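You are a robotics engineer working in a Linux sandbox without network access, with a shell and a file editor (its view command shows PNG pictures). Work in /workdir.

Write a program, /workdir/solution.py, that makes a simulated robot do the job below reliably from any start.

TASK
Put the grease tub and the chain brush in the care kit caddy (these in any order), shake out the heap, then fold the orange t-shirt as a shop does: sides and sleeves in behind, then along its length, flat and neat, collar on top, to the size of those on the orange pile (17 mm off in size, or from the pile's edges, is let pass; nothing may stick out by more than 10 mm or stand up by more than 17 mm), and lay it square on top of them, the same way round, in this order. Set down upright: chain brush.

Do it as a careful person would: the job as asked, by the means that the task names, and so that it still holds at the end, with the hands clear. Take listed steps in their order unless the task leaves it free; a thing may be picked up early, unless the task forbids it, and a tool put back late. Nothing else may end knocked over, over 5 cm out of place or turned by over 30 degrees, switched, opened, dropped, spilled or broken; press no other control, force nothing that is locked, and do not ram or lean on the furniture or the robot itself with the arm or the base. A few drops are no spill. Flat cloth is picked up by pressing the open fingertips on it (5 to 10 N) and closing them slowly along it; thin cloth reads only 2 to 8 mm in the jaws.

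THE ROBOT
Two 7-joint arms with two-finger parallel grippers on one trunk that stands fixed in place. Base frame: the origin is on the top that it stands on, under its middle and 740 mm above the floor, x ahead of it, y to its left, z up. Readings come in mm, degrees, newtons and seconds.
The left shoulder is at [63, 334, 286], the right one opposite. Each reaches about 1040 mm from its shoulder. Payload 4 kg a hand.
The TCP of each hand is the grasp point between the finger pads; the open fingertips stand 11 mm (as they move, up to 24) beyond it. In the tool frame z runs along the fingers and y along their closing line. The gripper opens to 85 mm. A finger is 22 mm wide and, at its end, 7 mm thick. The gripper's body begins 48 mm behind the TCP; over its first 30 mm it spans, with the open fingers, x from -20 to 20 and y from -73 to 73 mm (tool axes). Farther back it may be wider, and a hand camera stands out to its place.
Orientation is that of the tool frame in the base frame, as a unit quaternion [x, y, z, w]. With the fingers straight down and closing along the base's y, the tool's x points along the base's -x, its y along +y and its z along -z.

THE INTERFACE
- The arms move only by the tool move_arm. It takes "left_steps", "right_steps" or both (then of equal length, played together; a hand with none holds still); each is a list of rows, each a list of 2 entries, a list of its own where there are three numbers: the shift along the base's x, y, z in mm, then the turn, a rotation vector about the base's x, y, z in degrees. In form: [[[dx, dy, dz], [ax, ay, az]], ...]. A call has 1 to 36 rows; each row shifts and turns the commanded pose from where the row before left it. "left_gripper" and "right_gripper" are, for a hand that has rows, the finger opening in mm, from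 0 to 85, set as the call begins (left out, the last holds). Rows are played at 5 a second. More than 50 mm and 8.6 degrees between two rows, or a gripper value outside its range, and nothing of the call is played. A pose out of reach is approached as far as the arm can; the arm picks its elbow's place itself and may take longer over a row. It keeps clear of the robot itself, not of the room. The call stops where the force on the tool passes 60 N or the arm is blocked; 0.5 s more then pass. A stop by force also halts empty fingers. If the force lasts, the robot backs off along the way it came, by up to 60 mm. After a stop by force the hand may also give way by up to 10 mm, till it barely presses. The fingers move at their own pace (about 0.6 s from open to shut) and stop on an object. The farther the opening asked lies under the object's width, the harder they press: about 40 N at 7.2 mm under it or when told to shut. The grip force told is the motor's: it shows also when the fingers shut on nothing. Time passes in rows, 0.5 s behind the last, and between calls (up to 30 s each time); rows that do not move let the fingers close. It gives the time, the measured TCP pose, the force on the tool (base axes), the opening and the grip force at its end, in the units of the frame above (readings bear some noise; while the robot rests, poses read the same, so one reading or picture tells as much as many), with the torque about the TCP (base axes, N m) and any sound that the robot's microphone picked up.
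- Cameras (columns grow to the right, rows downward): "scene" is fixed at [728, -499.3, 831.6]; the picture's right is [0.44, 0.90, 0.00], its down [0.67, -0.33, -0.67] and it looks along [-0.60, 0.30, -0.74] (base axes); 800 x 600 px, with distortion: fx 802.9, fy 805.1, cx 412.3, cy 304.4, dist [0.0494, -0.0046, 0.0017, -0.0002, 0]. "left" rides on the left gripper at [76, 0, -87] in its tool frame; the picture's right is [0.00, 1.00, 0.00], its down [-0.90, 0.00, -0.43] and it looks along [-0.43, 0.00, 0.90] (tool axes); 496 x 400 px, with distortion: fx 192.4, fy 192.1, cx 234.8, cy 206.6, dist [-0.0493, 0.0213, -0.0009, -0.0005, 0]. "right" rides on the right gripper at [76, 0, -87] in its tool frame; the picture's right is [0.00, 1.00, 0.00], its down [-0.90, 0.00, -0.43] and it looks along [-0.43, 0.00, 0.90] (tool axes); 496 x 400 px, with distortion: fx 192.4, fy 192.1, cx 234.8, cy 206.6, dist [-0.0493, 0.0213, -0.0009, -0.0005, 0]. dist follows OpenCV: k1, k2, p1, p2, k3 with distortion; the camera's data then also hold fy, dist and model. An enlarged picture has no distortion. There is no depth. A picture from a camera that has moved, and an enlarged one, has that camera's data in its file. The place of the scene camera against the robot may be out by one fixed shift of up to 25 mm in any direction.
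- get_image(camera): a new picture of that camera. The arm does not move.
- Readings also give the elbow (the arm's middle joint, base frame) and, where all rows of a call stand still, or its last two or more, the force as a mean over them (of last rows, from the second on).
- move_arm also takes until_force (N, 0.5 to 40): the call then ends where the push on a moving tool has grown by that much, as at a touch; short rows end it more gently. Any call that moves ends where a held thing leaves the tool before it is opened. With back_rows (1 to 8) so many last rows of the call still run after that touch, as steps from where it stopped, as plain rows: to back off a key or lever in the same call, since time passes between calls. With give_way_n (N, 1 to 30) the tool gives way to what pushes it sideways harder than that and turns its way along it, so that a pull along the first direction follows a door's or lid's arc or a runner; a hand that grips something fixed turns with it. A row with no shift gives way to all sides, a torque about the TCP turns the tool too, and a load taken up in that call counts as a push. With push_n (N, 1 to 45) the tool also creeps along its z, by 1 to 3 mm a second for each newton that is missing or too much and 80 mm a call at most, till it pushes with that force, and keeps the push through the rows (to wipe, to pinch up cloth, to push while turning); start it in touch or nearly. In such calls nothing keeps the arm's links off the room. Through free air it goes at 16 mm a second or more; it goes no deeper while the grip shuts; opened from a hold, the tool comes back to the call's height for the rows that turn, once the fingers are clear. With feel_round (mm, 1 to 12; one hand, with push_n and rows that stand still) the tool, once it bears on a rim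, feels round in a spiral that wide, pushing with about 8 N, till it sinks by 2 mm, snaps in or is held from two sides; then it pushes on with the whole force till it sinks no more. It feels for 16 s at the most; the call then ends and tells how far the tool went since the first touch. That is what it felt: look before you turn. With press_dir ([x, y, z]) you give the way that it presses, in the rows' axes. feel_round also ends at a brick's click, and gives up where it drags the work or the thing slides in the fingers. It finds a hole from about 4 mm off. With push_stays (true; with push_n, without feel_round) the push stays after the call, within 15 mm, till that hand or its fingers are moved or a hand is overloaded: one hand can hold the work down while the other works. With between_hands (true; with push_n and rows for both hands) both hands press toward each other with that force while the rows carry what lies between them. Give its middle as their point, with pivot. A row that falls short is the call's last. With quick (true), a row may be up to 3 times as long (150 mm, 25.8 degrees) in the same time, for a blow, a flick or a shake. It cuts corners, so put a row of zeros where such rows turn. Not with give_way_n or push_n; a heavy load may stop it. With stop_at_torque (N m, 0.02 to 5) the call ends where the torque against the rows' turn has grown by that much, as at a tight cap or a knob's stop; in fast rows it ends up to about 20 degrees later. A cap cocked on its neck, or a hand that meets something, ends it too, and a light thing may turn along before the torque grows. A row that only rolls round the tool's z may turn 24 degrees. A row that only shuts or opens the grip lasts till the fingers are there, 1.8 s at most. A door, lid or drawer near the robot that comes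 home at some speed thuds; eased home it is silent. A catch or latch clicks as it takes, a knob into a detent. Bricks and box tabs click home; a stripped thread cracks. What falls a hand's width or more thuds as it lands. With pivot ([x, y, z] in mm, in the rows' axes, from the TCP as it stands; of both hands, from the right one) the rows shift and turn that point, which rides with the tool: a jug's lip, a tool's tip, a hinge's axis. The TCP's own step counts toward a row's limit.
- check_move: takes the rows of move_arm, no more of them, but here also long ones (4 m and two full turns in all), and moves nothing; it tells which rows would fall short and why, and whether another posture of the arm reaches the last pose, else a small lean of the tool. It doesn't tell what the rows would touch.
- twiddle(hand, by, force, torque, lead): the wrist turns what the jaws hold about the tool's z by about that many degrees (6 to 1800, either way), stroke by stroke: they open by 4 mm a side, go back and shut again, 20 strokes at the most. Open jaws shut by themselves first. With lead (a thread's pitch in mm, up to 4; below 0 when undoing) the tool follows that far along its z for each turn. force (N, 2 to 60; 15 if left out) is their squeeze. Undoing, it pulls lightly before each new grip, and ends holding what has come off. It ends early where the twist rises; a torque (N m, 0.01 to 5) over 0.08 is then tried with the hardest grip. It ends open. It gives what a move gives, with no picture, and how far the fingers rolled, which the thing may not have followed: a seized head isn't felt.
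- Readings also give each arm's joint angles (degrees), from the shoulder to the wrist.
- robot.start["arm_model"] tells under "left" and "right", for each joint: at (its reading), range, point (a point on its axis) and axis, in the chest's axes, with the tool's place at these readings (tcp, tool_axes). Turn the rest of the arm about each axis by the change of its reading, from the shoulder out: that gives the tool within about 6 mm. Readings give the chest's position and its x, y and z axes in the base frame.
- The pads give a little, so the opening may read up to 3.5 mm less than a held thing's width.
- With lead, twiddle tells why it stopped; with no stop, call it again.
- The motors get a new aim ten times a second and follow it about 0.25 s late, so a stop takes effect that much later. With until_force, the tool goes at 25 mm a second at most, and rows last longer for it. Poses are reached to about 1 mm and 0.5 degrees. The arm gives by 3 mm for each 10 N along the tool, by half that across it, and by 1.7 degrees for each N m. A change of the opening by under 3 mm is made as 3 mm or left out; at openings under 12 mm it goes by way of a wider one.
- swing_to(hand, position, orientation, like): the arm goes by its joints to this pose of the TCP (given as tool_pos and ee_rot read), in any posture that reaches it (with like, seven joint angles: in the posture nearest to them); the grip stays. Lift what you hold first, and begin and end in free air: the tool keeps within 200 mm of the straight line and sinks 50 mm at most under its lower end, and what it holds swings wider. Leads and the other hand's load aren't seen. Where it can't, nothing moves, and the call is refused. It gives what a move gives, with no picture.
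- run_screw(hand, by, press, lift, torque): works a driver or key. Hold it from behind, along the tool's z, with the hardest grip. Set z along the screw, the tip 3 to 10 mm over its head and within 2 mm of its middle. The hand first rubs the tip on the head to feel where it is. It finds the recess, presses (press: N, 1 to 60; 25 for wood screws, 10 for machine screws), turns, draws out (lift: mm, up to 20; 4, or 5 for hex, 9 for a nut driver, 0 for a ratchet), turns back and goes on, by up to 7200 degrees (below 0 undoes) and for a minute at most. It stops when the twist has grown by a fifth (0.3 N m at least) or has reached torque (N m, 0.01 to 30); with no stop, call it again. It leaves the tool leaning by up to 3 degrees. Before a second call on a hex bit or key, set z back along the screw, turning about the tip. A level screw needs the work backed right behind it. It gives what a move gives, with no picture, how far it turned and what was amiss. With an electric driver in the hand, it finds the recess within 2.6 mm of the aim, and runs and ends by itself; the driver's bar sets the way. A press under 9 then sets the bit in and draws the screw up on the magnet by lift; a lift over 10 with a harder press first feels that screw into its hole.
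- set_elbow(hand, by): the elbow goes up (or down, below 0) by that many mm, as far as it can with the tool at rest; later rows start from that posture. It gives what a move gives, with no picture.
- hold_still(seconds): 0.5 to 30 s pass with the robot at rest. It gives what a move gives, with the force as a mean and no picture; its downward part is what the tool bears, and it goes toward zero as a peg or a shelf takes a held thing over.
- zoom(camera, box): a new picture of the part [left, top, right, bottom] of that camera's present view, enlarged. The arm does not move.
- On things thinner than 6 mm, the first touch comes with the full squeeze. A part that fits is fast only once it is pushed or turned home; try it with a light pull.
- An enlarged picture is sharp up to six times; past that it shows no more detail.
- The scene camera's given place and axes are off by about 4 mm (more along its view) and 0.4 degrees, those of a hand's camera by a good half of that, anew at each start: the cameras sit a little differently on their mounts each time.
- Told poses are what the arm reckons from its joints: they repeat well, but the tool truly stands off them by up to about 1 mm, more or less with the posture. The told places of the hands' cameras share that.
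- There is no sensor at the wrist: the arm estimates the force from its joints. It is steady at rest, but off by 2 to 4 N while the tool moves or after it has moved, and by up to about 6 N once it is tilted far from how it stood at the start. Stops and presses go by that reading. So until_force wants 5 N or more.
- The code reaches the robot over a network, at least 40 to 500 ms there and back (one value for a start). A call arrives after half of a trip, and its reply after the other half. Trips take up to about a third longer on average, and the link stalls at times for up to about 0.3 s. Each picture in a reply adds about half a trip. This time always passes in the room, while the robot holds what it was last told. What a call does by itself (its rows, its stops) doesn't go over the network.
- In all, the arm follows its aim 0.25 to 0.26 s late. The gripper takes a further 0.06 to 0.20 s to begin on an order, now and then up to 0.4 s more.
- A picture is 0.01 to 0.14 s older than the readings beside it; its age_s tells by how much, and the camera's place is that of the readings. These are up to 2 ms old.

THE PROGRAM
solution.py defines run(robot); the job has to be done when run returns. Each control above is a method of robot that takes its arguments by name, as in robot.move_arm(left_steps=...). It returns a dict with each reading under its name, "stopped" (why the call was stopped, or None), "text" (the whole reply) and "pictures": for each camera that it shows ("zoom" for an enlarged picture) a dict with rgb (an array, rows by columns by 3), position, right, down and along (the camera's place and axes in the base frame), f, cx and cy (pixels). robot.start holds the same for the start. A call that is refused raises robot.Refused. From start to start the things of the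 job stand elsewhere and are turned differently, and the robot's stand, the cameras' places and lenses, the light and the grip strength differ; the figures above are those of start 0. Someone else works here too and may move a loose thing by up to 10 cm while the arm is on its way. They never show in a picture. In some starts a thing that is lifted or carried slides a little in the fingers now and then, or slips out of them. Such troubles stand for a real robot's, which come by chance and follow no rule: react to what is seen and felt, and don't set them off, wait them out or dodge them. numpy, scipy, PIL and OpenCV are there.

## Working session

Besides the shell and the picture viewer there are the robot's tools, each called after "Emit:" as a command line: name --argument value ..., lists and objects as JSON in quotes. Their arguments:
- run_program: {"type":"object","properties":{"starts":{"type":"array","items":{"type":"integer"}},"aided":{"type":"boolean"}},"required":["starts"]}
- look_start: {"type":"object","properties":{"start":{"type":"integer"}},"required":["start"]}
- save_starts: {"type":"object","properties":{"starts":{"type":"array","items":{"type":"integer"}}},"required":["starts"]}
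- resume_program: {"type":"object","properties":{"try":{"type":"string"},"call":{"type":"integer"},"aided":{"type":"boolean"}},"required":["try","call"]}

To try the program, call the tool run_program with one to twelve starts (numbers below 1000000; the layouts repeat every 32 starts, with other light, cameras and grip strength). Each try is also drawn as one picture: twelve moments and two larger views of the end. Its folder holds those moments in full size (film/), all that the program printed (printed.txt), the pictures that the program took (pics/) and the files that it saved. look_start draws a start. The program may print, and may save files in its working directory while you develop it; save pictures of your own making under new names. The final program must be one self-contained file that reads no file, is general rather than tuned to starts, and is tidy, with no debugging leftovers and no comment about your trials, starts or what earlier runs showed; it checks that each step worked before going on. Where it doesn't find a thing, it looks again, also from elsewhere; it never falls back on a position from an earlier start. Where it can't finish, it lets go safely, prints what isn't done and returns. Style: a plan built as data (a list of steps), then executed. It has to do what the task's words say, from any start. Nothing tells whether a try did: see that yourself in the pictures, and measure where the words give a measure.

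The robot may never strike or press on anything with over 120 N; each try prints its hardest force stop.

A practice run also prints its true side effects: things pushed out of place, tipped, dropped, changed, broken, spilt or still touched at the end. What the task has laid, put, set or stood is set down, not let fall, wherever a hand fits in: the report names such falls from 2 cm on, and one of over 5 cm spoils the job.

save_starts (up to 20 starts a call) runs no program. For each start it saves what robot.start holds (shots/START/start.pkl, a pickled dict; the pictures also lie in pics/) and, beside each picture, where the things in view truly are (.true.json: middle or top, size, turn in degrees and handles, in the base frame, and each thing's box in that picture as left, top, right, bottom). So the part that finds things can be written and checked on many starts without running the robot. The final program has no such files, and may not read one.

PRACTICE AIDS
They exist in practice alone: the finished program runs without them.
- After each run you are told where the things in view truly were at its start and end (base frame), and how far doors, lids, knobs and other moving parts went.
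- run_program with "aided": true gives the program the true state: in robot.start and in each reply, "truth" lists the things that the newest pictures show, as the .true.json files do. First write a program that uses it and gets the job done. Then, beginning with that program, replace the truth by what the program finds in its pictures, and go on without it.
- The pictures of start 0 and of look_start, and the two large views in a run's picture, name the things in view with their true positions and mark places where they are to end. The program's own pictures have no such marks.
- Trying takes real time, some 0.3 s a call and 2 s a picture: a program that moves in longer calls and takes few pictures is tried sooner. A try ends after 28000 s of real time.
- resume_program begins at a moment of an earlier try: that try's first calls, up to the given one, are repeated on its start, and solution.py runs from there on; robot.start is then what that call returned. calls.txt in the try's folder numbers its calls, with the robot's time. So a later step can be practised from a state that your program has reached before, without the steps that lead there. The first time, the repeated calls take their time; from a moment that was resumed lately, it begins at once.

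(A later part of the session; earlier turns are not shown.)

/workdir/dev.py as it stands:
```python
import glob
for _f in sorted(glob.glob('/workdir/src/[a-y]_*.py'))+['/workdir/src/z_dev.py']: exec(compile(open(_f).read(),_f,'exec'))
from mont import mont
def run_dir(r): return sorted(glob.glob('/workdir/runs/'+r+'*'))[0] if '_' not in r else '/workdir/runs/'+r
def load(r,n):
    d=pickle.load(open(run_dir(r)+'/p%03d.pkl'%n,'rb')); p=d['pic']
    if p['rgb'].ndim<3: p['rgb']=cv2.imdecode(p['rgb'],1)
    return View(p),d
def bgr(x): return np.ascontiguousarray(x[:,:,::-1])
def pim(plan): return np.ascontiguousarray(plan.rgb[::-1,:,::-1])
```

Emit:
run_program --starts '[0,2,3,4,9,13,16,18,20,21,27,31]' --aided true

```text
start 0: the program ran to its end; ended at 367 s after 178 calls; force stops 0; side effects: club tee is still touched; picture: runs/057_start0/film.png
truly, at the start (base frame, mm): grease tub middle [244.0, -254.0, 19.0], turned -53.0 degrees; care kit caddy top [268.0, -436.0, 4.0], turned -45.0 degrees; chain brush middle [182.0, -317.0, 18.0], turned -50.0 degrees; orange t-shirt middle [267.0, 55.0, 22.0], its own corners (two of the hem, then the upper outer ends) [[224.0, 89.0, 3.0], [274.0, 54.0, 2.0], [227.0, -3.0, 1.0], [350.0, 146.0, 2.0]], the middle of its top edge [320.0, 30.0, 2.0], 22% lying open; yellow polishing cloth middle [482.0, -190.0, 16.0], its own corners [[506.0, -205.0, 1.0], [440.0, -266.0, 1.0], [548.0, -249.0, 48.0], [583.0, -112.0, 1.0]], 27% lying open; care kit caddy middle [299.0, -405.0, 11.0], turned -45.0 degrees; wash bottle middle [329.0, -170.0, 49.0], turned -45.0 degrees; oil bottle middle [285.0, -214.0, 44.0], turned -45.0 degrees; bottle cap middle [142.0, -357.0, 10.0], turned -45.0 degrees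; bottle cap middle [108.0, -391.0, 10.0], turned -45.0 degrees
truly, at the end (base frame, mm): grease tub middle [314.0, -428.0, 23.0], turned -53.0 degrees; care kit caddy top [268.0, -436.0, 4.0], turned -45.0 degrees; chain brush middle [235.0, -433.0, 22.0], turned -51.0 degrees; orange t-shirt middle [-251.0, 281.0, 77.0], its own corners (two of the hem, then the upper outer ends) [[-178.0, 344.0, 79.0], [-158.0, 315.0, 83.0], [-272.0, 307.0, 80.0], [-223.0, 296.0, 86.0]], the middle of its top edge [-168.0, 312.0, 99.0], 25% lying open; folded orange t-shirt middle [-241.0, 290.0, 52.0], turned -61.0 degrees; folded orange t-shirt middle [-229.0, 290.0, 31.0], turned -60.0 degrees; folded orange t-shirt middle [-239.0, 293.0, 10.0], turned -62.0 degrees
TROUBLE lay the shirt on the pile a pose was out of reach

start 2: the program ran to its end; ended at 413 s after 220 calls; force stops 0; side effects: none; picture: runs/057_start2/film.png
truly, at the start (base frame, mm): grease tub middle [289.0, -304.0, 19.0], turned -46.0 degrees; care kit caddy top [304.0, -471.0, 4.0], turned -45.0 degrees; chain brush middle [212.0, -334.0, 18.0], turned -53.0 degrees; orange t-shirt middle [325.0, 12.0, 22.0], its own corners (two of the hem, then the upper outer ends) [[270.0, 20.0, 3.0], [331.0, 15.0, 2.0], [319.0, -58.0, 1.0], [350.0, 133.0, 2.0]], the middle of its top edge [382.0, 17.0, 2.0], 22% lying open; care kit caddy middle [334.0, -441.0, 11.0], turned -45.0 degrees; wash bottle middle [364.0, -206.0, 49.0], turned -45.0 degrees; yellow polishing cloth middle [517.0, -226.0, 16.0], its own corners [[541.0, -240.0, 1.0], [475.0, -301.0, 1.0], [583.0, -285.0, 48.0], [618.0, -148.0, 1.0]], 27% lying open; oil bottle middle [320.0, -250.0, 44.0], turned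 -45.0 degrees; bottle cap middle [177.0, -392.0, 10.0], turned -45.0 degrees
truly, at the end (base frame, mm): grease tub middle [353.0, -463.0, 23.0], turned -46.0 degrees; care kit caddy top [304.0, -471.0, 4.0], turned -45.0 degrees; chain brush middle [270.0, -469.0, 22.0], turned -54.0 degrees; orange t-shirt middle [-156.0, 198.0, 75.0], its own corners (two of the hem, then the upper outer ends) [[-86.0, 265.0, 68.0], [-66.0, 186.0, 69.0], [-167.0, 220.0, 67.0], [-132.0, 193.0, 85.0]], the middle of its top edge [-63.0, 228.0, 82.0], 27% lying open; folded orange t-shirt middle [-152.0, 199.0, 52.0], turned -69.0 degrees; folded orange t-shirt middle [-145.0, 201.0, 31.0], turned -68.0 degrees; folded orange t-shirt middle [-154.0, 205.0, 10.0], turned -70.0 degrees; wash bottle middle [364.0, -206.0, 49.0], turned -45.0 degrees; oil bottle middle [320.0, -250.0, 44.0], turned -45.0 degrees

start 3: the program ran to its end; ended at 487 s after 237 calls; force stops 0; side effects: none; picture: runs/057_start3/film.png
truly, at the start (base frame, mm): grease tub middle [246.0, -273.0, 19.0], turned -40.0 degrees; care kit caddy top [268.0, -436.0, 4.0], turned -45.0 degrees; chain brush middle [191.0, -323.0, 18.0], turned -43.0 degrees; orange t-shirt middle [372.0, 0.0, 22.0], its own corners (two of the hem, then the upper outer ends) [[321.0, 22.0, 3.0], [379.0, 0.0, 2.0], [347.0, -66.0, 1.0], [429.0, 109.0, 2.0]], the middle of its top edge [429.0, -11.0, 2.0], 22% lying open; care kit caddy middle [299.0, -405.0, 11.0], turned -45.0 degrees; yellow polishing cloth middle [482.0, -190.0, 16.0], its own corners [[506.0, -205.0, 1.0], [440.0, -266.0, 1.0], [548.0, -249.0, 48.0], [583.0, -112.0, 1.0]], 27% lying open; wash bottle middle [329.0, -170.0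, 49.0], turned -45.0 degrees; oil bottle middle [285.0, -214.0, 44.0], turned -45.0 degrees; bottle cap middle [142.0, -357.0, 10.0], turned -45.0 degrees; bottle cap middle [108.0, -391.0, 10.0], turned -45.0 degrees
truly, at the end (base frame, mm): grease tub middle [321.0, -429.0, 23.0], turned -40.0 degrees; care kit caddy top [268.0, -436.0, 4.0], turned -45.0 degrees; chain brush middle [233.0, -435.0, 22.0], turned -44.0 degrees; orange t-shirt middle [-216.0, 236.0, 75.0], its own corners (two of the hem, then the upper outer ends) [[-181.0, 305.0, 66.0], [-138.0, 259.0, 69.0], [-216.0, 260.0, 67.0], [-177.0, 215.0, 81.0]], the middle of its top edge [-131.0, 321.0, 64.0], 27% lying open; folded orange t-shirt middle [-213.0, 233.0, 52.0], turned -45.0 degrees; folded orange t-shirt middle [-203.0, 242.0, 31.0], turned -44.0 degrees; folded orange t-shirt middle [-212.0, 238.0, 10.0], turned -46.0 degrees; wash bottle middle [329.0, -170.0, 49.0], turned -45.0 degrees; oil bottle middle [285.0, -216.0, 44.0], turned -45.0 degrees; yellow polishing cloth middle [482.0, -190.0, 16.0], its own corners [[506.0, -205.0, 1.0], [440.0, -266.0, 1.0], [548.0, -249.0, 48.0], [583.0, -112.0, 1.0]], 27% lying open

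start 4: the program ran to its end; ended at 476 s after 259 calls; force stops 0; side effects: none; picture: runs/057_start4/film.png
truly, at the start (base frame, mm): grease tub middle [284.0, -301.0, 19.0], turned -38.0 degrees; care kit caddy top [304.0, -471.0, 4.0], turned -45.0 degrees; chain brush middle [210.0, -347.0, 18.0], turned -47.0 degrees; orange t-shirt middle [338.0, 0.0, 22.0], its own corners (two of the hem, then the upper outer ends) [[293.0, 32.0, 3.0], [346.0, 0.0, 2.0], [302.0, -59.0, 1.0], [416.0, 96.0, 2.0]], the middle of its top edge [392.0, -21.0, 2.0], 22% lying open; care kit caddy middle [334.0, -441.0, 11.0], turned -45.0 degrees; wash bottle middle [364.0, -206.0, 49.0], turned -45.0 degrees; yellow polishing cloth middle [517.0, -226.0, 16.0], its own corners [[541.0, -240.0, 1.0], [475.0, -301.0, 1.0], [583.0, -285.0, 48.0], [618.0, -148.0, 1.0]], 27% lying open; oil bottle middle [320.0, -250.0, 44.0], turned -45.0 degrees
truly, at the end (base frame, mm): grease tub middle [352.0, -460.0, 23.0], turned -37.0 degrees; care kit caddy top [304.0, -471.0, 4.0], turned -45.0 degrees; chain brush middle [268.0, -467.0, 22.0], turned -48.0 degrees; orange t-shirt middle [-247.0, 100.0, 75.0], its own corners (two of the hem, then the upper outer ends) [[-213.0, 194.0, 71.0], [-165.0, 161.0, 69.0], [-277.0, 121.0, 71.0], [-224.0, 67.0, 81.0]], the middle of its top edge [-173.0, 178.0, 70.0], 27% lying open; folded orange t-shirt middle [-234.0, 119.0, 52.0], turned -43.0 degrees; folded orange t-shirt middle [-226.0, 128.0, 31.0], turned -42.0 degrees; folded orange t-shirt middle [-233.0, 125.0, 10.0], turned -45.0 degrees; wash bottle middle [364.0, -206.0, 49.0], turned -45.0 degrees; oil bottle middle [320.0, -250.0, 44.0], turned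 -45.0 degrees
TROUBLE put the chain brush in the caddy the chain brush is not in the jaws

start 9: the program ran to its end; ended at 408 s after 225 calls; force stops 0; side effects: none; picture: runs/057_start9/film.png
truly, at the start (base frame, mm): grease tub middle [285.0, -294.0, 19.0], turned -27.0 degrees; care kit caddy top [304.0, -471.0, 4.0], turned -45.0 degrees; chain brush middle [216.0, -347.0, 18.0], turned -57.0 degrees; orange t-shirt middle [384.0, -10.0, 22.0], its own corners (two of the hem, then the upper outer ends) [[329.0, -1.0, 3.0], [391.0, -8.0, 2.0], [376.0, -80.0, 1.0], [412.0, 110.0, 2.0]], the middle of its top edge [442.0, -7.0, 2.0], 22% lying open; care kit caddy middle [334.0, -441.0, 11.0], turned -45.0 degrees; wash bottle middle [364.0, -206.0, 49.0], turned -45.0 degrees; yellow polishing cloth middle [517.0, -226.0, 16.0], its own corners [[541.0, -240.0, 1.0], [475.0, -301.0, 1.0], [583.0, -285.0, 48.0], [618.0, -148.0, 1.0]], 27% lying open; oil bottle middle [320.0, -250.0, 44.0], turned -45.0 degrees
truly, at the end (base frame, mm): grease tub middle [355.0, -463.0, 23.0], turned -27.0 degrees; care kit caddy top [304.0, -471.0, 4.0], turned -45.0 degrees; chain brush middle [269.0, -468.0, 22.0], turned -56.0 degrees; orange t-shirt middle [-227.0, 228.0, 75.0], its own corners (two of the hem, then the upper outer ends) [[-171.0, 294.0, 68.0], [-145.0, 232.0, 69.0], [-230.0, 259.0, 69.0], [-168.0, 225.0, 80.0]], the middle of its top edge [-119.0, 265.0, 72.0], 27% lying open; folded orange t-shirt middle [-220.0, 227.0, 52.0], turned -61.0 degrees; folded orange t-shirt middle [-208.0, 227.0, 31.0], turned -60.0 degrees; folded orange t-shirt middle [-218.0, 230.0, 10.0], turned -62.0 degrees; wash bottle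 middle [364.0, -206.0, 49.0], turned -45.0 degrees; oil bottle middle [320.0, -250.0, 44.0], turned -45.0 degrees

start 13: the program ran to its end; ended at 438 s after 206 calls; force stops 0; side effects: none; picture: runs/057_start13/film.png
truly, at the start (base frame, mm): grease tub middle [274.0, -300.0, 19.0], turned -55.0 degrees; care kit caddy top [304.0, -471.0, 4.0], turned -45.0 degrees; chain brush middle [239.0, -363.0, 18.0], turned -43.0 degrees; orange t-shirt middle [337.0, 16.0, 22.0], its own corners (two of the hem, then the upper outer ends) [[290.0, 47.0, 3.0], [344.0, 16.0, 2.0], [301.0, -44.0, 1.0], [411.0, 115.0, 2.0]], the middle of its top edge [391.0, -4.0, 2.0], 22% lying open; wash bottle middle [364.0, -206.0, 49.0], turned -45.0 degrees; care kit caddy middle [335.0, -440.0, 11.0], turned -45.0 degrees; yellow polishing cloth middle [517.0, -225.0, 16.0], its own corners [[541.0, -240.0, 1.0], [476.0, -301.0, 1.0], [583.0, -285.0, 48.0], [618.0, -147.0, 1.0]], 27% lying open; oil bottle middle [320.0, -250.0, 44.0], turned -45.0 degrees
truly, at the end (base frame, mm): grease tub middle [349.0, -463.0, 23.0], turned -55.0 degrees; care kit caddy top [304.0, -471.0, 4.0], turned -45.0 degrees; chain brush middle [266.0, -471.0, 22.0], turned -45.0 degrees; orange t-shirt middle [-245.0, 151.0, 75.0], its own corners (two of the hem, then the upper outer ends) [[-190.0, 201.0, 70.0], [-154.0, 142.0, 69.0], [-268.0, 194.0, 82.0], [-197.0, 133.0, 79.0]], the middle of its top edge [-132.0, 185.0, 64.0], 27% lying open; folded orange t-shirt middle [-224.0, 164.0, 52.0], turned -60.0 degrees; folded orange t-shirt middle [-212.0, 163.0, 31.0], turned -59.0 degrees; folded orange t-shirt middle [-221.0, 165.0, 10.0], turned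 -61.0 degrees; wash bottle middle [364.0, -206.0, 49.0], turned -45.0 degrees; oil bottle middle [320.0, -250.0, 44.0], turned -45.0 degrees

start 16: the program ran to its end; ended at 380 s after 192 calls; force stops 0; side effects: none; picture: runs/057_start16/film.png
truly, at the start (base frame, mm): grease tub middle [251.0, -258.0, 19.0], turned -53.0 degrees; care kit caddy top [268.0, -436.0, 4.0], turned -45.0 degrees; chain brush middle [195.0, -305.0, 18.0], turned -58.0 degrees; orange t-shirt middle [290.0, 35.0, 22.0], its own corners (two of the hem, then the upper outer ends) [[249.0, 72.0, 3.0], [297.0, 33.0, 2.0], [247.0, -20.0, 1.0], [378.0, 121.0, 1.0]], the middle of its top edge [341.0, 7.0, 2.0], 22% lying open; care kit caddy middle [299.0, -405.0, 11.0], turned -45.0 degrees; wash bottle middle [329.0, -170.0, 49.0], turned -45.0 degrees; yellow polishing cloth middle [482.0, -190.0, 16.0], its own corners [[506.0, -205.0, 1.0], [440.0, -266.0, 1.0], [548.0, -249.0, 48.0], [583.0, -112.0, 1.0]], 27% lying open; oil bottle middle [285.0, -214.0, 44.0], turned -45.0 degrees; bottle cap middle [142.0, -357.0, 10.0], turned -45.0 degrees
truly, at the end (base frame, mm): grease tub middle [316.0, -412.0, 23.0], turned -58.0 degrees; care kit caddy top [268.0, -436.0, 4.0], turned -45.0 degrees; chain brush middle [239.0, -437.0, 22.0], turned -58.0 degrees; orange t-shirt middle [-195.0, 220.0, 73.0], its own corners (two of the hem, then the upper outer ends) [[-158.0, 283.0, 67.0], [-97.0, 234.0, 72.0], [-118.0, 212.0, 85.0], [-188.0, 193.0, 75.0]], the middle of its top edge [-126.0, 299.0, 79.0], 29% lying open; folded orange t-shirt middle [-190.0, 213.0, 52.0], turned -54.0 degrees; folded orange t-shirt middle [-176.0, 213.0,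 31.0], turned -53.0 degrees; folded orange t-shirt middle [-184.0, 212.0, 10.0], turned -55.0 degrees; wash bottle middle [332.0, -171.0, 49.0], turned -44.0 degrees; oil bottle middle [285.0, -214.0, 44.0], turned -45.0 degrees; yellow polishing cloth middle [482.0, -190.0, 16.0], its own corners [[506.0, -205.0, 1.0], [440.0, -266.0, 1.0], [548.0, -249.0, 48.0], [583.0, -112.0, 1.0]], 27% lying open

start 18: the program ran to its end; ended at 472 s after 226 calls; force stops 0; side effects: none; picture: runs/057_start18/film.png
truly, at the start (base frame, mm): grease tub middle [323.0, -334.0, 19.0], turned -40.0 degrees; care kit caddy top [339.0, -507.0, 4.0], turned -45.0 degrees; chain brush middle [261.0, -370.0, 18.0], turned -47.0 degrees; orange t-shirt middle [352.0, -18.0, 22.0], its own corners (two of the hem, then the upper outer ends) [[296.0, -20.0, 3.0], [358.0, -14.0, 2.0], [358.0, -88.0, 1.0], [355.0, 105.0, 2.0]], the middle of its top edge [408.0, -3.0, 2.0], 22% lying open; care kit caddy middle [370.0, -476.0, 11.0], turned -45.0 degrees; oil bottle middle [356.0, -285.0, 44.0], turned -45.0 degrees; wash bottle middle [400.0, -241.0, 49.0], turned -45.0 degrees; yellow polishing cloth middle [553.0, -261.0, 16.0], its own corners [[577.0, -275.0, 1.0], [511.0, -337.0, 1.0], [618.0, -320.0, 48.0], [653.0, -183.0, 1.0]], 27% lying open; bottle cap middle [213.0, -428.0, 10.0], turned -45.0 degrees; bottle cap middle [179.0, -462.0, 10.0], turned -45.0 degrees
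truly, at the end (base frame, mm): grease tub middle [387.0, -499.0, 23.0], turned -40.0 degrees; care kit caddy top [339.0, -507.0, 4.0], turned -45.0 degrees; chain brush middle [302.0, -509.0, 22.0], turned -47.0 degrees; orange t-shirt middle [-191.0, 142.0, 73.0], its own corners (two of the hem, then the upper outer ends) [[-114.0, 196.0, 75.0], [-95.0, 141.0, 72.0], [-218.0, 171.0, 67.0], [-158.0, 104.0, 81.0]], the middle of its top edge [-77.0, 164.0, 66.0], 28% lying open; folded orange t-shirt middle [-180.0, 148.0, 52.0], turned -70.0 degrees; folded orange t-shirt middle [-173.0, 151.0, 31.0], turned -69.0 degrees; folded orange t-shirt middle [-182.0, 155.0, 10.0], turned -71.0 degrees; wash bottle middle [400.0, -241.0, 49.0], turned -45.0 degrees; oil bottle middle [356.0, -285.0, 44.0], turned -45.0 degrees

start 20: the program ran to its end; ended at 496 s after 235 calls; force stops 0; side effects: none; picture: runs/057_start20/film.png
truly, at the start (base frame, mm): grease tub middle [259.0, -289.0, 19.0], turned -45.0 degrees; care kit caddy top [304.0, -471.0, 4.0], turned -45.0 degrees; chain brush middle [218.0, -342.0, 18.0], turned -44.0 degrees; orange t-shirt middle [358.0, 22.0, 22.0], its own corners (two of the hem, then the upper outer ends) [[302.0, 24.0, 3.0], [364.0, 26.0, 2.0], [360.0, -48.0, 1.0], [369.0, 145.0, 2.0]], the middle of its top edge [414.0, 34.0, 2.0], 22% lying open; care kit caddy middle [334.0, -441.0, 11.0], turned -45.0 degrees; wash bottle middle [364.0, -206.0, 49.0], turned -45.0 degrees; yellow polishing cloth middle [517.0, -226.0, 16.0], its own corners [[541.0, -240.0, 1.0], [475.0, -301.0, 1.0], [583.0, -285.0, 48.0], [618.0, -148.0, 1.0]], 27% lying open; oil bottle middle [320.0, -250.0, 44.0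], turned -45.0 degrees; bottle cap middle [177.0, -392.0, 10.0], turned -45.0 degrees; bottle cap middle [144.0, -426.0, 10.0], turned -45.0 degrees
truly, at the end (base frame, mm): grease tub middle [353.0, -463.0, 23.0], turned -46.0 degrees; care kit caddy top [304.0, -471.0, 4.0], turned -45.0 degrees; chain brush middle [271.0, -466.0, 22.0], turned -46.0 degrees; orange t-shirt middle [-212.0, 191.0, 75.0], its own corners (two of the hem, then the upper outer ends) [[-173.0, 288.0, 69.0], [-138.0, 258.0, 75.0], [-242.0, 224.0, 72.0], [-179.0, 159.0, 76.0]], the middle of its top edge [-148.0, 273.0, 77.0], 25% lying open; folded orange t-shirt middle [-204.0, 201.0, 52.0], turned -34.0 degrees; folded orange t-shirt middle [-200.0, 214.0, 31.0], turned -33.0 degrees; folded orange t-shirt middle [-207.0, 212.0, 10.0], turned -36.0 degrees; wash bottle middle [364.0, -206.0, 49.0], turned -45.0 degrees; oil bottle middle [320.0, -250.0, 44.0], turned -45.0 degrees

start 21: the program ran to its end; ended at 204 s after 104 calls; force stops 0; side effects: club tee is still touched; picture: runs/057_start21/film.png
truly, at the start (base frame, mm): grease tub middle [274.0, -288.0, 19.0], turned -48.0 degrees; care kit caddy top [304.0, -471.0, 4.0], turned -45.0 degrees; chain brush middle [219.0, -344.0, 18.0], turned -59.0 degrees; orange t-shirt middle [324.0, -4.0, 22.0], its own corners (two of the hem, then the upper outer ends) [[268.0, -5.0, 3.0], [330.0, -1.0, 2.0], [328.0, -74.0, 1.0], [331.0, 118.0, 1.0]], the middle of its top edge [380.0, 9.0, 2.0], 22% lying open; care kit caddy middle [334.0, -441.0, 11.0], turned -45.0 degrees; bottle cap middle [177.0, -392.0, 10.0], turned -45.0 degrees; bottle cap middle [144.0, -426.0, 10.0], turned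 -45.0 degrees; wash bottle middle [364.0, -206.0, 49.0], turned -45.0 degrees; oil bottle middle [320.0, -250.0, 44.0], turned -45.0 degrees; yellow polishing cloth middle [517.0, -226.0, 16.0], its own corners [[541.0, -240.0, 1.0], [475.0, -301.0, 1.0], [583.0, -285.0, 48.0], [618.0, -148.0, 1.0]], 27% lying open
truly, at the end (base frame, mm): grease tub middle [353.0, -462.0, 23.0], turned -48.0 degrees; care kit caddy top [304.0, -471.0, 4.0], turned -45.0 degrees; chain brush middle [270.0, -470.0, 22.0], turned -59.0 degrees; orange t-shirt middle [284.0, 36.0, 13.0], its own corners (two of the hem, then the upper outer ends) [[138.0, 193.0, 22.0], [285.0, 282.0, 6.0], [405.0, 19.0, 75.0], [356.0, -51.0, 8.0]], the middle of its top edge [358.0, -147.0, 2.0], 66% lying open; wash bottle middle [364.0, -206.0, 49.0], turned -45.0 degrees; yellow polishing cloth middle [517.0, -226.0, 16.0], its own corners [[541.0, -240.0, 1.0], [475.0, -301.0, 1.0], [583.0, -285.0, 48.0], [618.0, -148.0, 1.0]], 27% lying open; oil bottle middle [320.0, -250.0, 44.0], turned -45.0 degrees; care kit caddy middle [334.0, -441.0, 11.0], turned -45.0 degrees
TROUBLE fold the second side in the load has slipped from the fingers

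start 27: the program ran to its end; ended at 486 s after 256 calls; force stops 0; side effects: none; picture: runs/057_start27/film.png
truly, at the start (base frame, mm): grease tub middle [351.0, -361.0, 19.0], turned -44.0 degrees; care kit caddy top [374.0, -542.0, 4.0], turned -45.0 degrees; chain brush middle [298.0, -421.0, 18.0], turned -69.0 degrees; orange t-shirt middle [409.0, -80.0, 22.0], its own corners (two of the hem, then the upper outer ends) [[354.0, -74.0, 3.0], [416.0, -78.0, 2.0], [405.0, -150.0, 1.0], [431.0, 41.0, 1.0]], the middle of its top edge [467.0, -74.0, 2.0], 22% lying open; care kit caddy middle [405.0, -511.0, 11.0], turned -45.0 degrees; oil bottle middle [391.0, -320.0, 44.0], turned -45.0 degrees; wash bottle middle [435.0, -276.0, 49.0], turned -45.0 degrees; bottle cap middle [248.0, -463.0, 10.0], turned -45.0 degrees; bottle cap middle [214.0, -497.0, 10.0], turned -45.0 degrees; yellow polishing cloth middle [588.0, -296.0, 16.0], its own corners [[612.0, -311.0, 1.0], [546.0, -372.0, 1.0], [654.0, -356.0, 48.0], [689.0, -218.0, 1.0]], 27% lying open
truly, at the end (base frame, mm): grease tub middle [424.0, -533.0, 23.0], turned -45.0 degrees; care kit caddy top [374.0, -542.0, 4.0], turned -45.0 degrees; chain brush middle [340.0, -539.0, 22.0], turned -70.0 degrees; orange t-shirt middle [-165.0, 82.0, 76.0], its own corners (two of the hem, then the upper outer ends) [[-114.0, 173.0, 67.0], [-89.0, 102.0, 74.0], [-197.0, 88.0, 71.0], [-185.0, 72.0, 79.0]], the middle of its top edge [-85.0, 136.0, 66.0], 25% lying open; folded orange t-shirt middle [-151.0, 97.0, 52.0], turned -49.0 degrees; folded orange t-shirt middle [-141.0, 101.0, 31.0], turned -48.0 degrees; folded orange t-shirt middle [-148.0, 100.0, 10.0],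 turned -50.0 degrees; wash bottle middle [435.0, -276.0, 49.0], turned -45.0 degrees; oil bottle middle [391.0, -320.0, 44.0], turned -45.0 degrees

start 31: the program ran to its end; ended at 459 s after 211 calls; force stops 0; side effects: none; picture: runs/057_start31/film.png
truly, at the start (base frame, mm): grease tub middle [291.0, -299.0, 19.0], turned -44.0 degrees; care kit caddy top [304.0, -471.0, 4.0], turned -45.0 degrees; chain brush middle [235.0, -352.0, 18.0], turned -38.0 degrees; orange t-shirt middle [319.0, -14.0, 22.0], its own corners (two of the hem, then the upper outer ends) [[270.0, 13.0, 3.0], [326.0, -14.0, 2.0], [288.0, -77.0, 1.0], [385.0, 90.0, 1.0]], the middle of its top edge [374.0, -30.0, 2.0], 22% lying open; care kit caddy middle [334.0, -441.0, 11.0], turned -45.0 degrees; wash bottle middle [364.0, -206.0, 49.0], turned -45.0 degrees; yellow polishing cloth middle [517.0, -226.0, 16.0], its own corners [[541.0, -240.0, 1.0], [475.0, -301.0, 1.0], [583.0, -285.0, 48.0], [618.0, -148.0, 1.0]], 27% lying open; oil bottle middle [320.0, -250.0, 44.0], turned -45.0 degrees; bottle cap middle [177.0, -392.0, 10.0], turned -45.0 degrees; bottle cap middle [144.0, -426.0, 10.0], turned -45.0 degrees
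truly, at the end (base frame, mm): grease tub middle [351.0, -465.0, 23.0], turned -44.0 degrees; care kit caddy top [304.0, -471.0, 4.0], turned -45.0 degrees; chain brush middle [265.0, -472.0, 22.0], turned -38.0 degrees; orange t-shirt middle [-220.0, 197.0, 75.0], its own corners (two of the hem, then the upper outer ends) [[-161.0, 264.0, 74.0], [-136.0, 231.0, 71.0], [-238.0, 252.0, 71.0], [-172.0, 177.0, 86.0]], the middle of its top edge [-119.0, 232.0, 72.0], 25% lying open; folded orange t-shirt middle [-210.0, 205.0, 52.0], turned -55.0 degrees; folded orange t-shirt middle [-196.0, 204.0, 31.0], turned -54.0 degrees; folded orange t-shirt middle [-205.0, 205.0, 10.0], turned -57.0 degrees; wash bottle middle [364.0, -206.0, 49.0], turned -45.0 degrees; oil bottle middle [320.0, -250.0, 44.0], turned -45.0 degrees
```

```bash
cd /workdir && python3 st.py 057 1.7 def; for d in runs/057_*; do echo $d $(grep -h "^shoulders\|^layers\|TROUBLE\|missed" $d/log.txt); done
```

```text
057_start2 30 top 45.0 h50,95,99 [34. 44. 46.] corners+neck [[-72, 105], [103, 93], [88, -93], [-98, -88], [-2, 85]]
057_start2 42 top 40.0 h50,95,99 [28. 32. 34.] corners+neck [[-80, 98], [101, 94], [92, -93], [-97, -91], [-5, 93]]
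057_start3 30 top 47.0 h50,95,99 [32. 47. 48.] corners+neck [[-74, 102], [74, 120], [100, -80], [-84, -86], [7, 117]]
057_start3 48 top 33.0 h50,95,99 [28. 32. 32.] corners+neck [[-86, -88], [-81, 101], [78, 115], [101, -84], [4, 120]]
057_start4 34 top 45.0 h50,95,99 [30. 42. 46.] corners+neck [[-99, -84], [-82, 91], [79, 96], [88, -112], [-11, 82]]
057_start4 52 top 33.0 h50,95,99 [24. 32. 32.] corners+neck [[-97, -87], [-87, 87], [79, 95], [86, -116], [-4, 85]]
057_start9 30 top 47.0 h50,95,99 [28. 36. 38.] corners+neck [[-80, 87], [101, 80], [94, -103], [-83, -92], [-10, 90]]
057_start9 36 top 37.0 h50,95,99 [23. 28. 29.] corners+neck [[-62, 113], [101, 80], [94, -105], [-83, -95], [-16, 107]]
057_start13 30 top 41.0 h50,95,99 [30. 41. 42.] corners+neck [[-79, 83], [69, 92], [97, -108], [-80, -117], [-34, 88]]
057_start13 36 top 32.0 h50,95,99 [26. 30. 32.] corners+neck [[-74, 95], [74, 86], [97, -109], [-80, -120], [-28, 90]]
057_start16 30 top 42.0 h50,95,99 [24. 30. 31.] corners+neck [[-81, 101], [99, 105], [103, -93], [-99, -90], [30, 101]]
057_start16 36 top 42.0 h50,95,99 [19. 24. 26.] corners+neck [[-82, 101], [102, 103], [112, -89], [-99, -90], [32, 102]]
057_start18 30 top 52.0 h50,95,99 [26. 36. 38.] corners+neck [[-86, 87], [87, 95], [97, -97], [-91, -102], [-21, 98]]
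057_start18 42 top 32.0 h50,95,99 [23. 29. 29.] corners+neck [[-87, 89], [88, 96], [97, -99], [-89, -106], [-20, 102]]
057_start20 30 top 47.0 h50,95,99 [26. 41. 43.] corners+neck [[-89, -87], [-89, 85], [80, 104], [97, -85], [-8, 79]]
057_start20 48 top 33.0 h50,95,99 [22. 26. 28.] corners+neck [[-78, -96], [-89, 86], [79, 103], [87, -101], [-6, 91]]
057_start27 30 top 54.0 h50,95,99 [34. 52. 54.] corners+neck [[-89, -81], [-72, 79], [99, 90], [84, -93], [-15, 81]]
057_start27 48 top 35.0 h50,95,99 [28. 32. 35.] corners+neck [[-90, -89], [-81, 72], [99, 89], [81, -106], [-14, 75]]
057_start31 30 top 47.0 h50,95,99 [33. 46. 47.] corners+neck [[-93, 74], [86, 92], [89, -93], [-84, -92], [-32, 89]]
057_start31 36 top 35.0 h50,95,99 [26. 30. 32.] corners+neck [[-94, 76], [87, 92], [89, -96], [-84, -97], [-30, 90]]
runs/057_start0 shoulders [-91. 91.] top 0.0 edge -7.0 L 224.0 inner -72.0 layers 8.0 7.2 TROUBLE a pose was out of reach
runs/057_start13 pinch missed ['right'] shoulders [-89. 90.] top 0.0 edge -5.0 L 234.0 inner -72.0 layers 6.6 6.6
runs/057_start16 shoulders [-102. 102.] top 0.0 edge -9.0 L 232.0 inner -72.0 layers 6.9 7.5
runs/057_start18 shoulders [-93. 92.] top 0.0 edge -9.0 L 225.0 inner -72.0 layers 9.2 8.8
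runs/057_start2 shoulders [-99. 99.] top 0.0 edge -15.0 L 237.0 inner -72.0 layers 5.5 6.7
runs/057_start20 shoulders [-92. 92.] top 0.0 edge -13.0 L 224.0 inner -72.0 layers 8.1 8.8
runs/057_start21 TROUBLE the load has slipped from the fingers
runs/057_start27 shoulders [-93. 94.] top 0.0 edge -10.0 L 224.0 inner -72.0 layers 7.1 7.5
runs/057_start3 shoulders [-93. 94.] top 0.0 edge -10.0 L 238.0 inner -72.0 layers 6.7 4.9
runs/057_start31 shoulders [-92. 91.] top 0.0 edge -6.0 L 225.0 inner -72.0 layers 7.6 8.4
runs/057_start4 TROUBLE the chain brush is not in the jaws shoulders [-93. 94.] top 0.0 edge -14.0 L 223.0 inner -72.0 layers 6.5 7.2
runs/057_start9 shoulders [-91. 91.] top 0.0 edge -8.0 L 232.0 inner -72.0 layers 7.6 7.6
```

View /workdir/v/a.png

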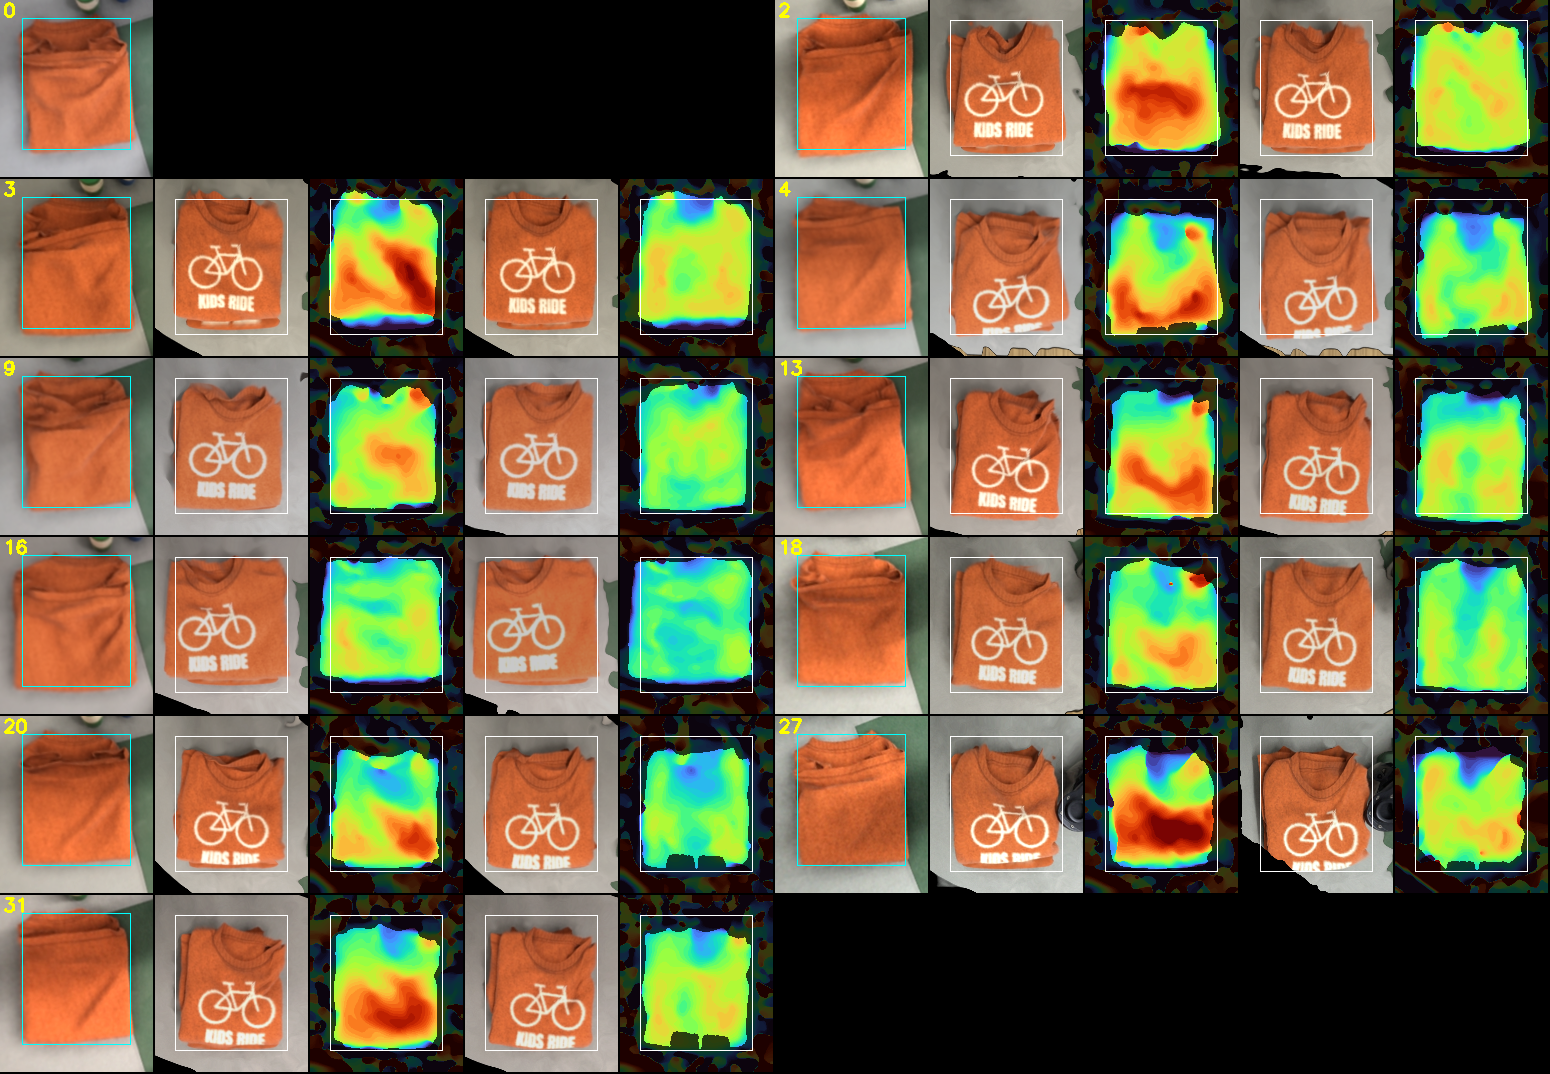

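```bash
cd /workdir && ls; for f in ex*.py; do echo "$f: $(grep -m2 -h '"""' $f | tr -s ' ' | tr '\n' ' ' | cut -c1-170)"; done; tail -12 runs/057_start0/log.txt | cut -c1-250; grep -A14 "== fold the second" runs/057_start21/log.txt | cut -c1-200
```

```text
big.py
build.sh
col.py
dev.py
edit.py
elb.py
ex.py
ex10.py
ex11.py
ex12.py
ex13.py
ex14.py
ex15.py
ex16.py
ex17.py
ex18.py
ex19.py
ex2.py
ex20.py
ex21.py
ex22.py
ex23.py
ex24.py
ex25.py
ex26.py
ex3.py
ex4.py
ex5.py
ex6.py
ex7.py
ex8.py
ex9.py
exB_old.py
ex_open.py
ex_unfold.py
exc.py
exlib.py
fake.py
fakeB.py
fits.py
fits2.py
fr.py
frs.py
gaps.py
geo.py
go.sh
hang.py
hm.py
hm2.py
ik.py
jumps.py
lays.pkl
lays.py
lf.py
lib.py
lib0.py
log.txt
look.sh
mkstate.py
mont.py
old_h_fold.py
old_i_pile_A.py
old_i_pile_H.py
own.py
pics
pics.py
piles.pkl
piles.py
piles2.py
piles_true.py
pilev.py
pin.py
plus.py
post.py
runs
shots
show.py
sn.py
solution.py
src
src_054
src_055
src_056
st.py
stages.py
start0
states_.py
t1.py
t2.py
t3.py
t4.py
t5.py
t6.py
t7.py
t8.py
t9.py
tops.py
tr.py
two.sh
v
ex.py: 
ex10.py: 
ex11.py: 
ex12.py: 
ex13.py: 
ex14.py: 
ex15.py: 
ex16.py: 
ex17.py: 
ex18.py: 
ex19.py: 
ex2.py: 
ex20.py: 
ex21.py: 
ex22.py: 
ex23.py: 
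ex24.py: 
ex25.py: 
ex26.py: 
ex3.py: 
ex4.py: 
ex5.py: 
ex6.py: 
ex7.py: 
ex8.py: 
ex9.py: 
exB_old.py:  """Stops for both hands as they hold the folded shirt by its shoulders; the frame points the way its collar will."""  """Pinches all layers of the folded shirt at both i
ex_open.py: 
ex_unfold.py: 
exc.py: 
exlib.py: 
#173 r  2 r 20 t355.6 [-326, -50, 181, 165, -29, -8] e1.2 F [2, 0, 3] gap 6.5  sw-41 q 78 45 -60 91 39 37 -26 
#174 l 12 r 37 t358.7 [-432, 106, 73, -196, 0, 0] e1.3 F [1, -3, 2] gap 7.6  sw14 q 164 23 -32 130 25 32 23 
#174 r 12 r 37 t358.7 [-295, 67, 74, 165, -30, -8] e2.7 F [1, -2, 7] gap 7.2  sw-47 q 67 59 -57 91 45 31 -14 
#175 l  2 r 23 t360.5 [-431, 106, 71, -196, 0, 0] e0.9 F [1, 0, -1] gap 35.5  sw14 q 163 24 -32 130 24 31 24 
#175 r  2 r 23 t360.5 [-296, 67, 74, 165, -30, -8] e2.8 F [3, 0, 2] gap 35.9  sw-47 q 67 59 -57 91 45 31 -14 
#176 elbow left by 10 sw 14 -> 13 want 0 [166.  23. -30. 130.  22.  31.  27.] 361.9 [-0.4  0.4 -0.6 -0.   0.2  0.2]  []
#177 l  8 r 40 t364.5 [-415, 160, 74, -196, 0, 0] e0.9 F [0, -1, -1] gap 35.9  sw10 q 174 18 -28 137 19 27 21 
#177 r  8 r 40 t364.5 [-276, 123, 79, 165, -24, 0] e3.0 F [1, -1, 2] gap 35.9  sw-41 q 70 55 -52 87 47 37 -14 
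   > left hand out of reach, approached as far as the arm can: row 1 (row 1: the arm would meet the other arm; short by 8.0 mm and 0.0 degrees)
#178 l  4 r 24 t367.4 [-415, 161, 80, -196, 0, 0] e48.9 F [0, 0, -2] gap 35.5  sw10 q 173 17 -29 136 18 29 23 
#178 r  4 r 24 t367.4 [-278, 123, 94, 165, -24, 0] e42.2 F [1, 1, 0] gap 35.9  sw-17 q 84 44 -23 87 4 30 17 
TROUBLE a pose was out of reach
== fold the second side in call 99 pic 21
grips 1 [[134.0, -402.0], [197.0, -129.0]] [78. 85.] 9
#100 l 12 r  3 t198.7 [12, 390, 130, -15, 0, 8] e1.0 F [0, 0, 4] gap 24.5  sw0 q 28 2 2 138 12 37 24 
#100 r 12 r  3 t198.7 [293, 379, 130, -15, 4, 2] e0.9 F [2, 0, 1] gap 24.1  sw-3 q 43 41 -3 74 6 62 -109 
#101 l  5 r  6 t200.3 [13, 388, 5, -16, -9, 9] e3.1 F [-2, -3, 14] gap 33.2  sw-4 q 39 32 10 140 20 15 9 TIGHT {'wall': (8, 0)}
#101 r  5 r  6 t200.3 [293, 378, 3, -15, -3, 2] e2.7 F [1, 1, 5] gap 31.8  sw-6 q 37 51 -7 81 3 45 -104 TIGHT {'wall': (9, 0)}
#102 l  2 r 14 t201.7 [13, 389, 5, -15, -9, 9] e2.9 F [-3, -1, 13] gap 1.0  sw-5 q 40 32 11 140 21 14 9 
#102 r  2 r 14 t201.7 [293, 378, 3, -15, -3, 2] e3.1 F [1, 0, 6] gap 2.8  sw-6 q 37 51 -7 81 3 45 -104 
#103 l  2 r 10 t202.6 [13, 389, 12, -15, -9, 9] e0.6 F [-2, -1, 0] gap 0.7  sw-4 q 40 30 10 140 20 16 9 
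#103 r  2 r 10 t202.6 [293, 378, 10, -15, -3, 2] e0.7 F [2, 0, -1] gap 2.8  sw-6 q 37 51 -7 81 3 46 -104 
   > stopped in row 5 (left hand): the held thing left the tool; the commanded pose is now the measured one
#104 l 12 r 16 t204.2 [5, 357, 51, -15, -7, 3] e73.4 F [-1, 1, 1] gap 0.0  sw1 q 28 20 -1 141 13 25 18 
#104 r 12 r 16 t204.2 [273, 304, 84, -15, 1, 0] e152.7 F [1, 0, 0] gap 2.8  sw-3 q 42 37 -4 92 4 50 -109 
TROUBLE the load has slipped from the fingers
```

```bash
cd /workdir && python3 st.py 057 0.62 de 3 4 20 27 >/dev/null
```

```text
(no output)
```

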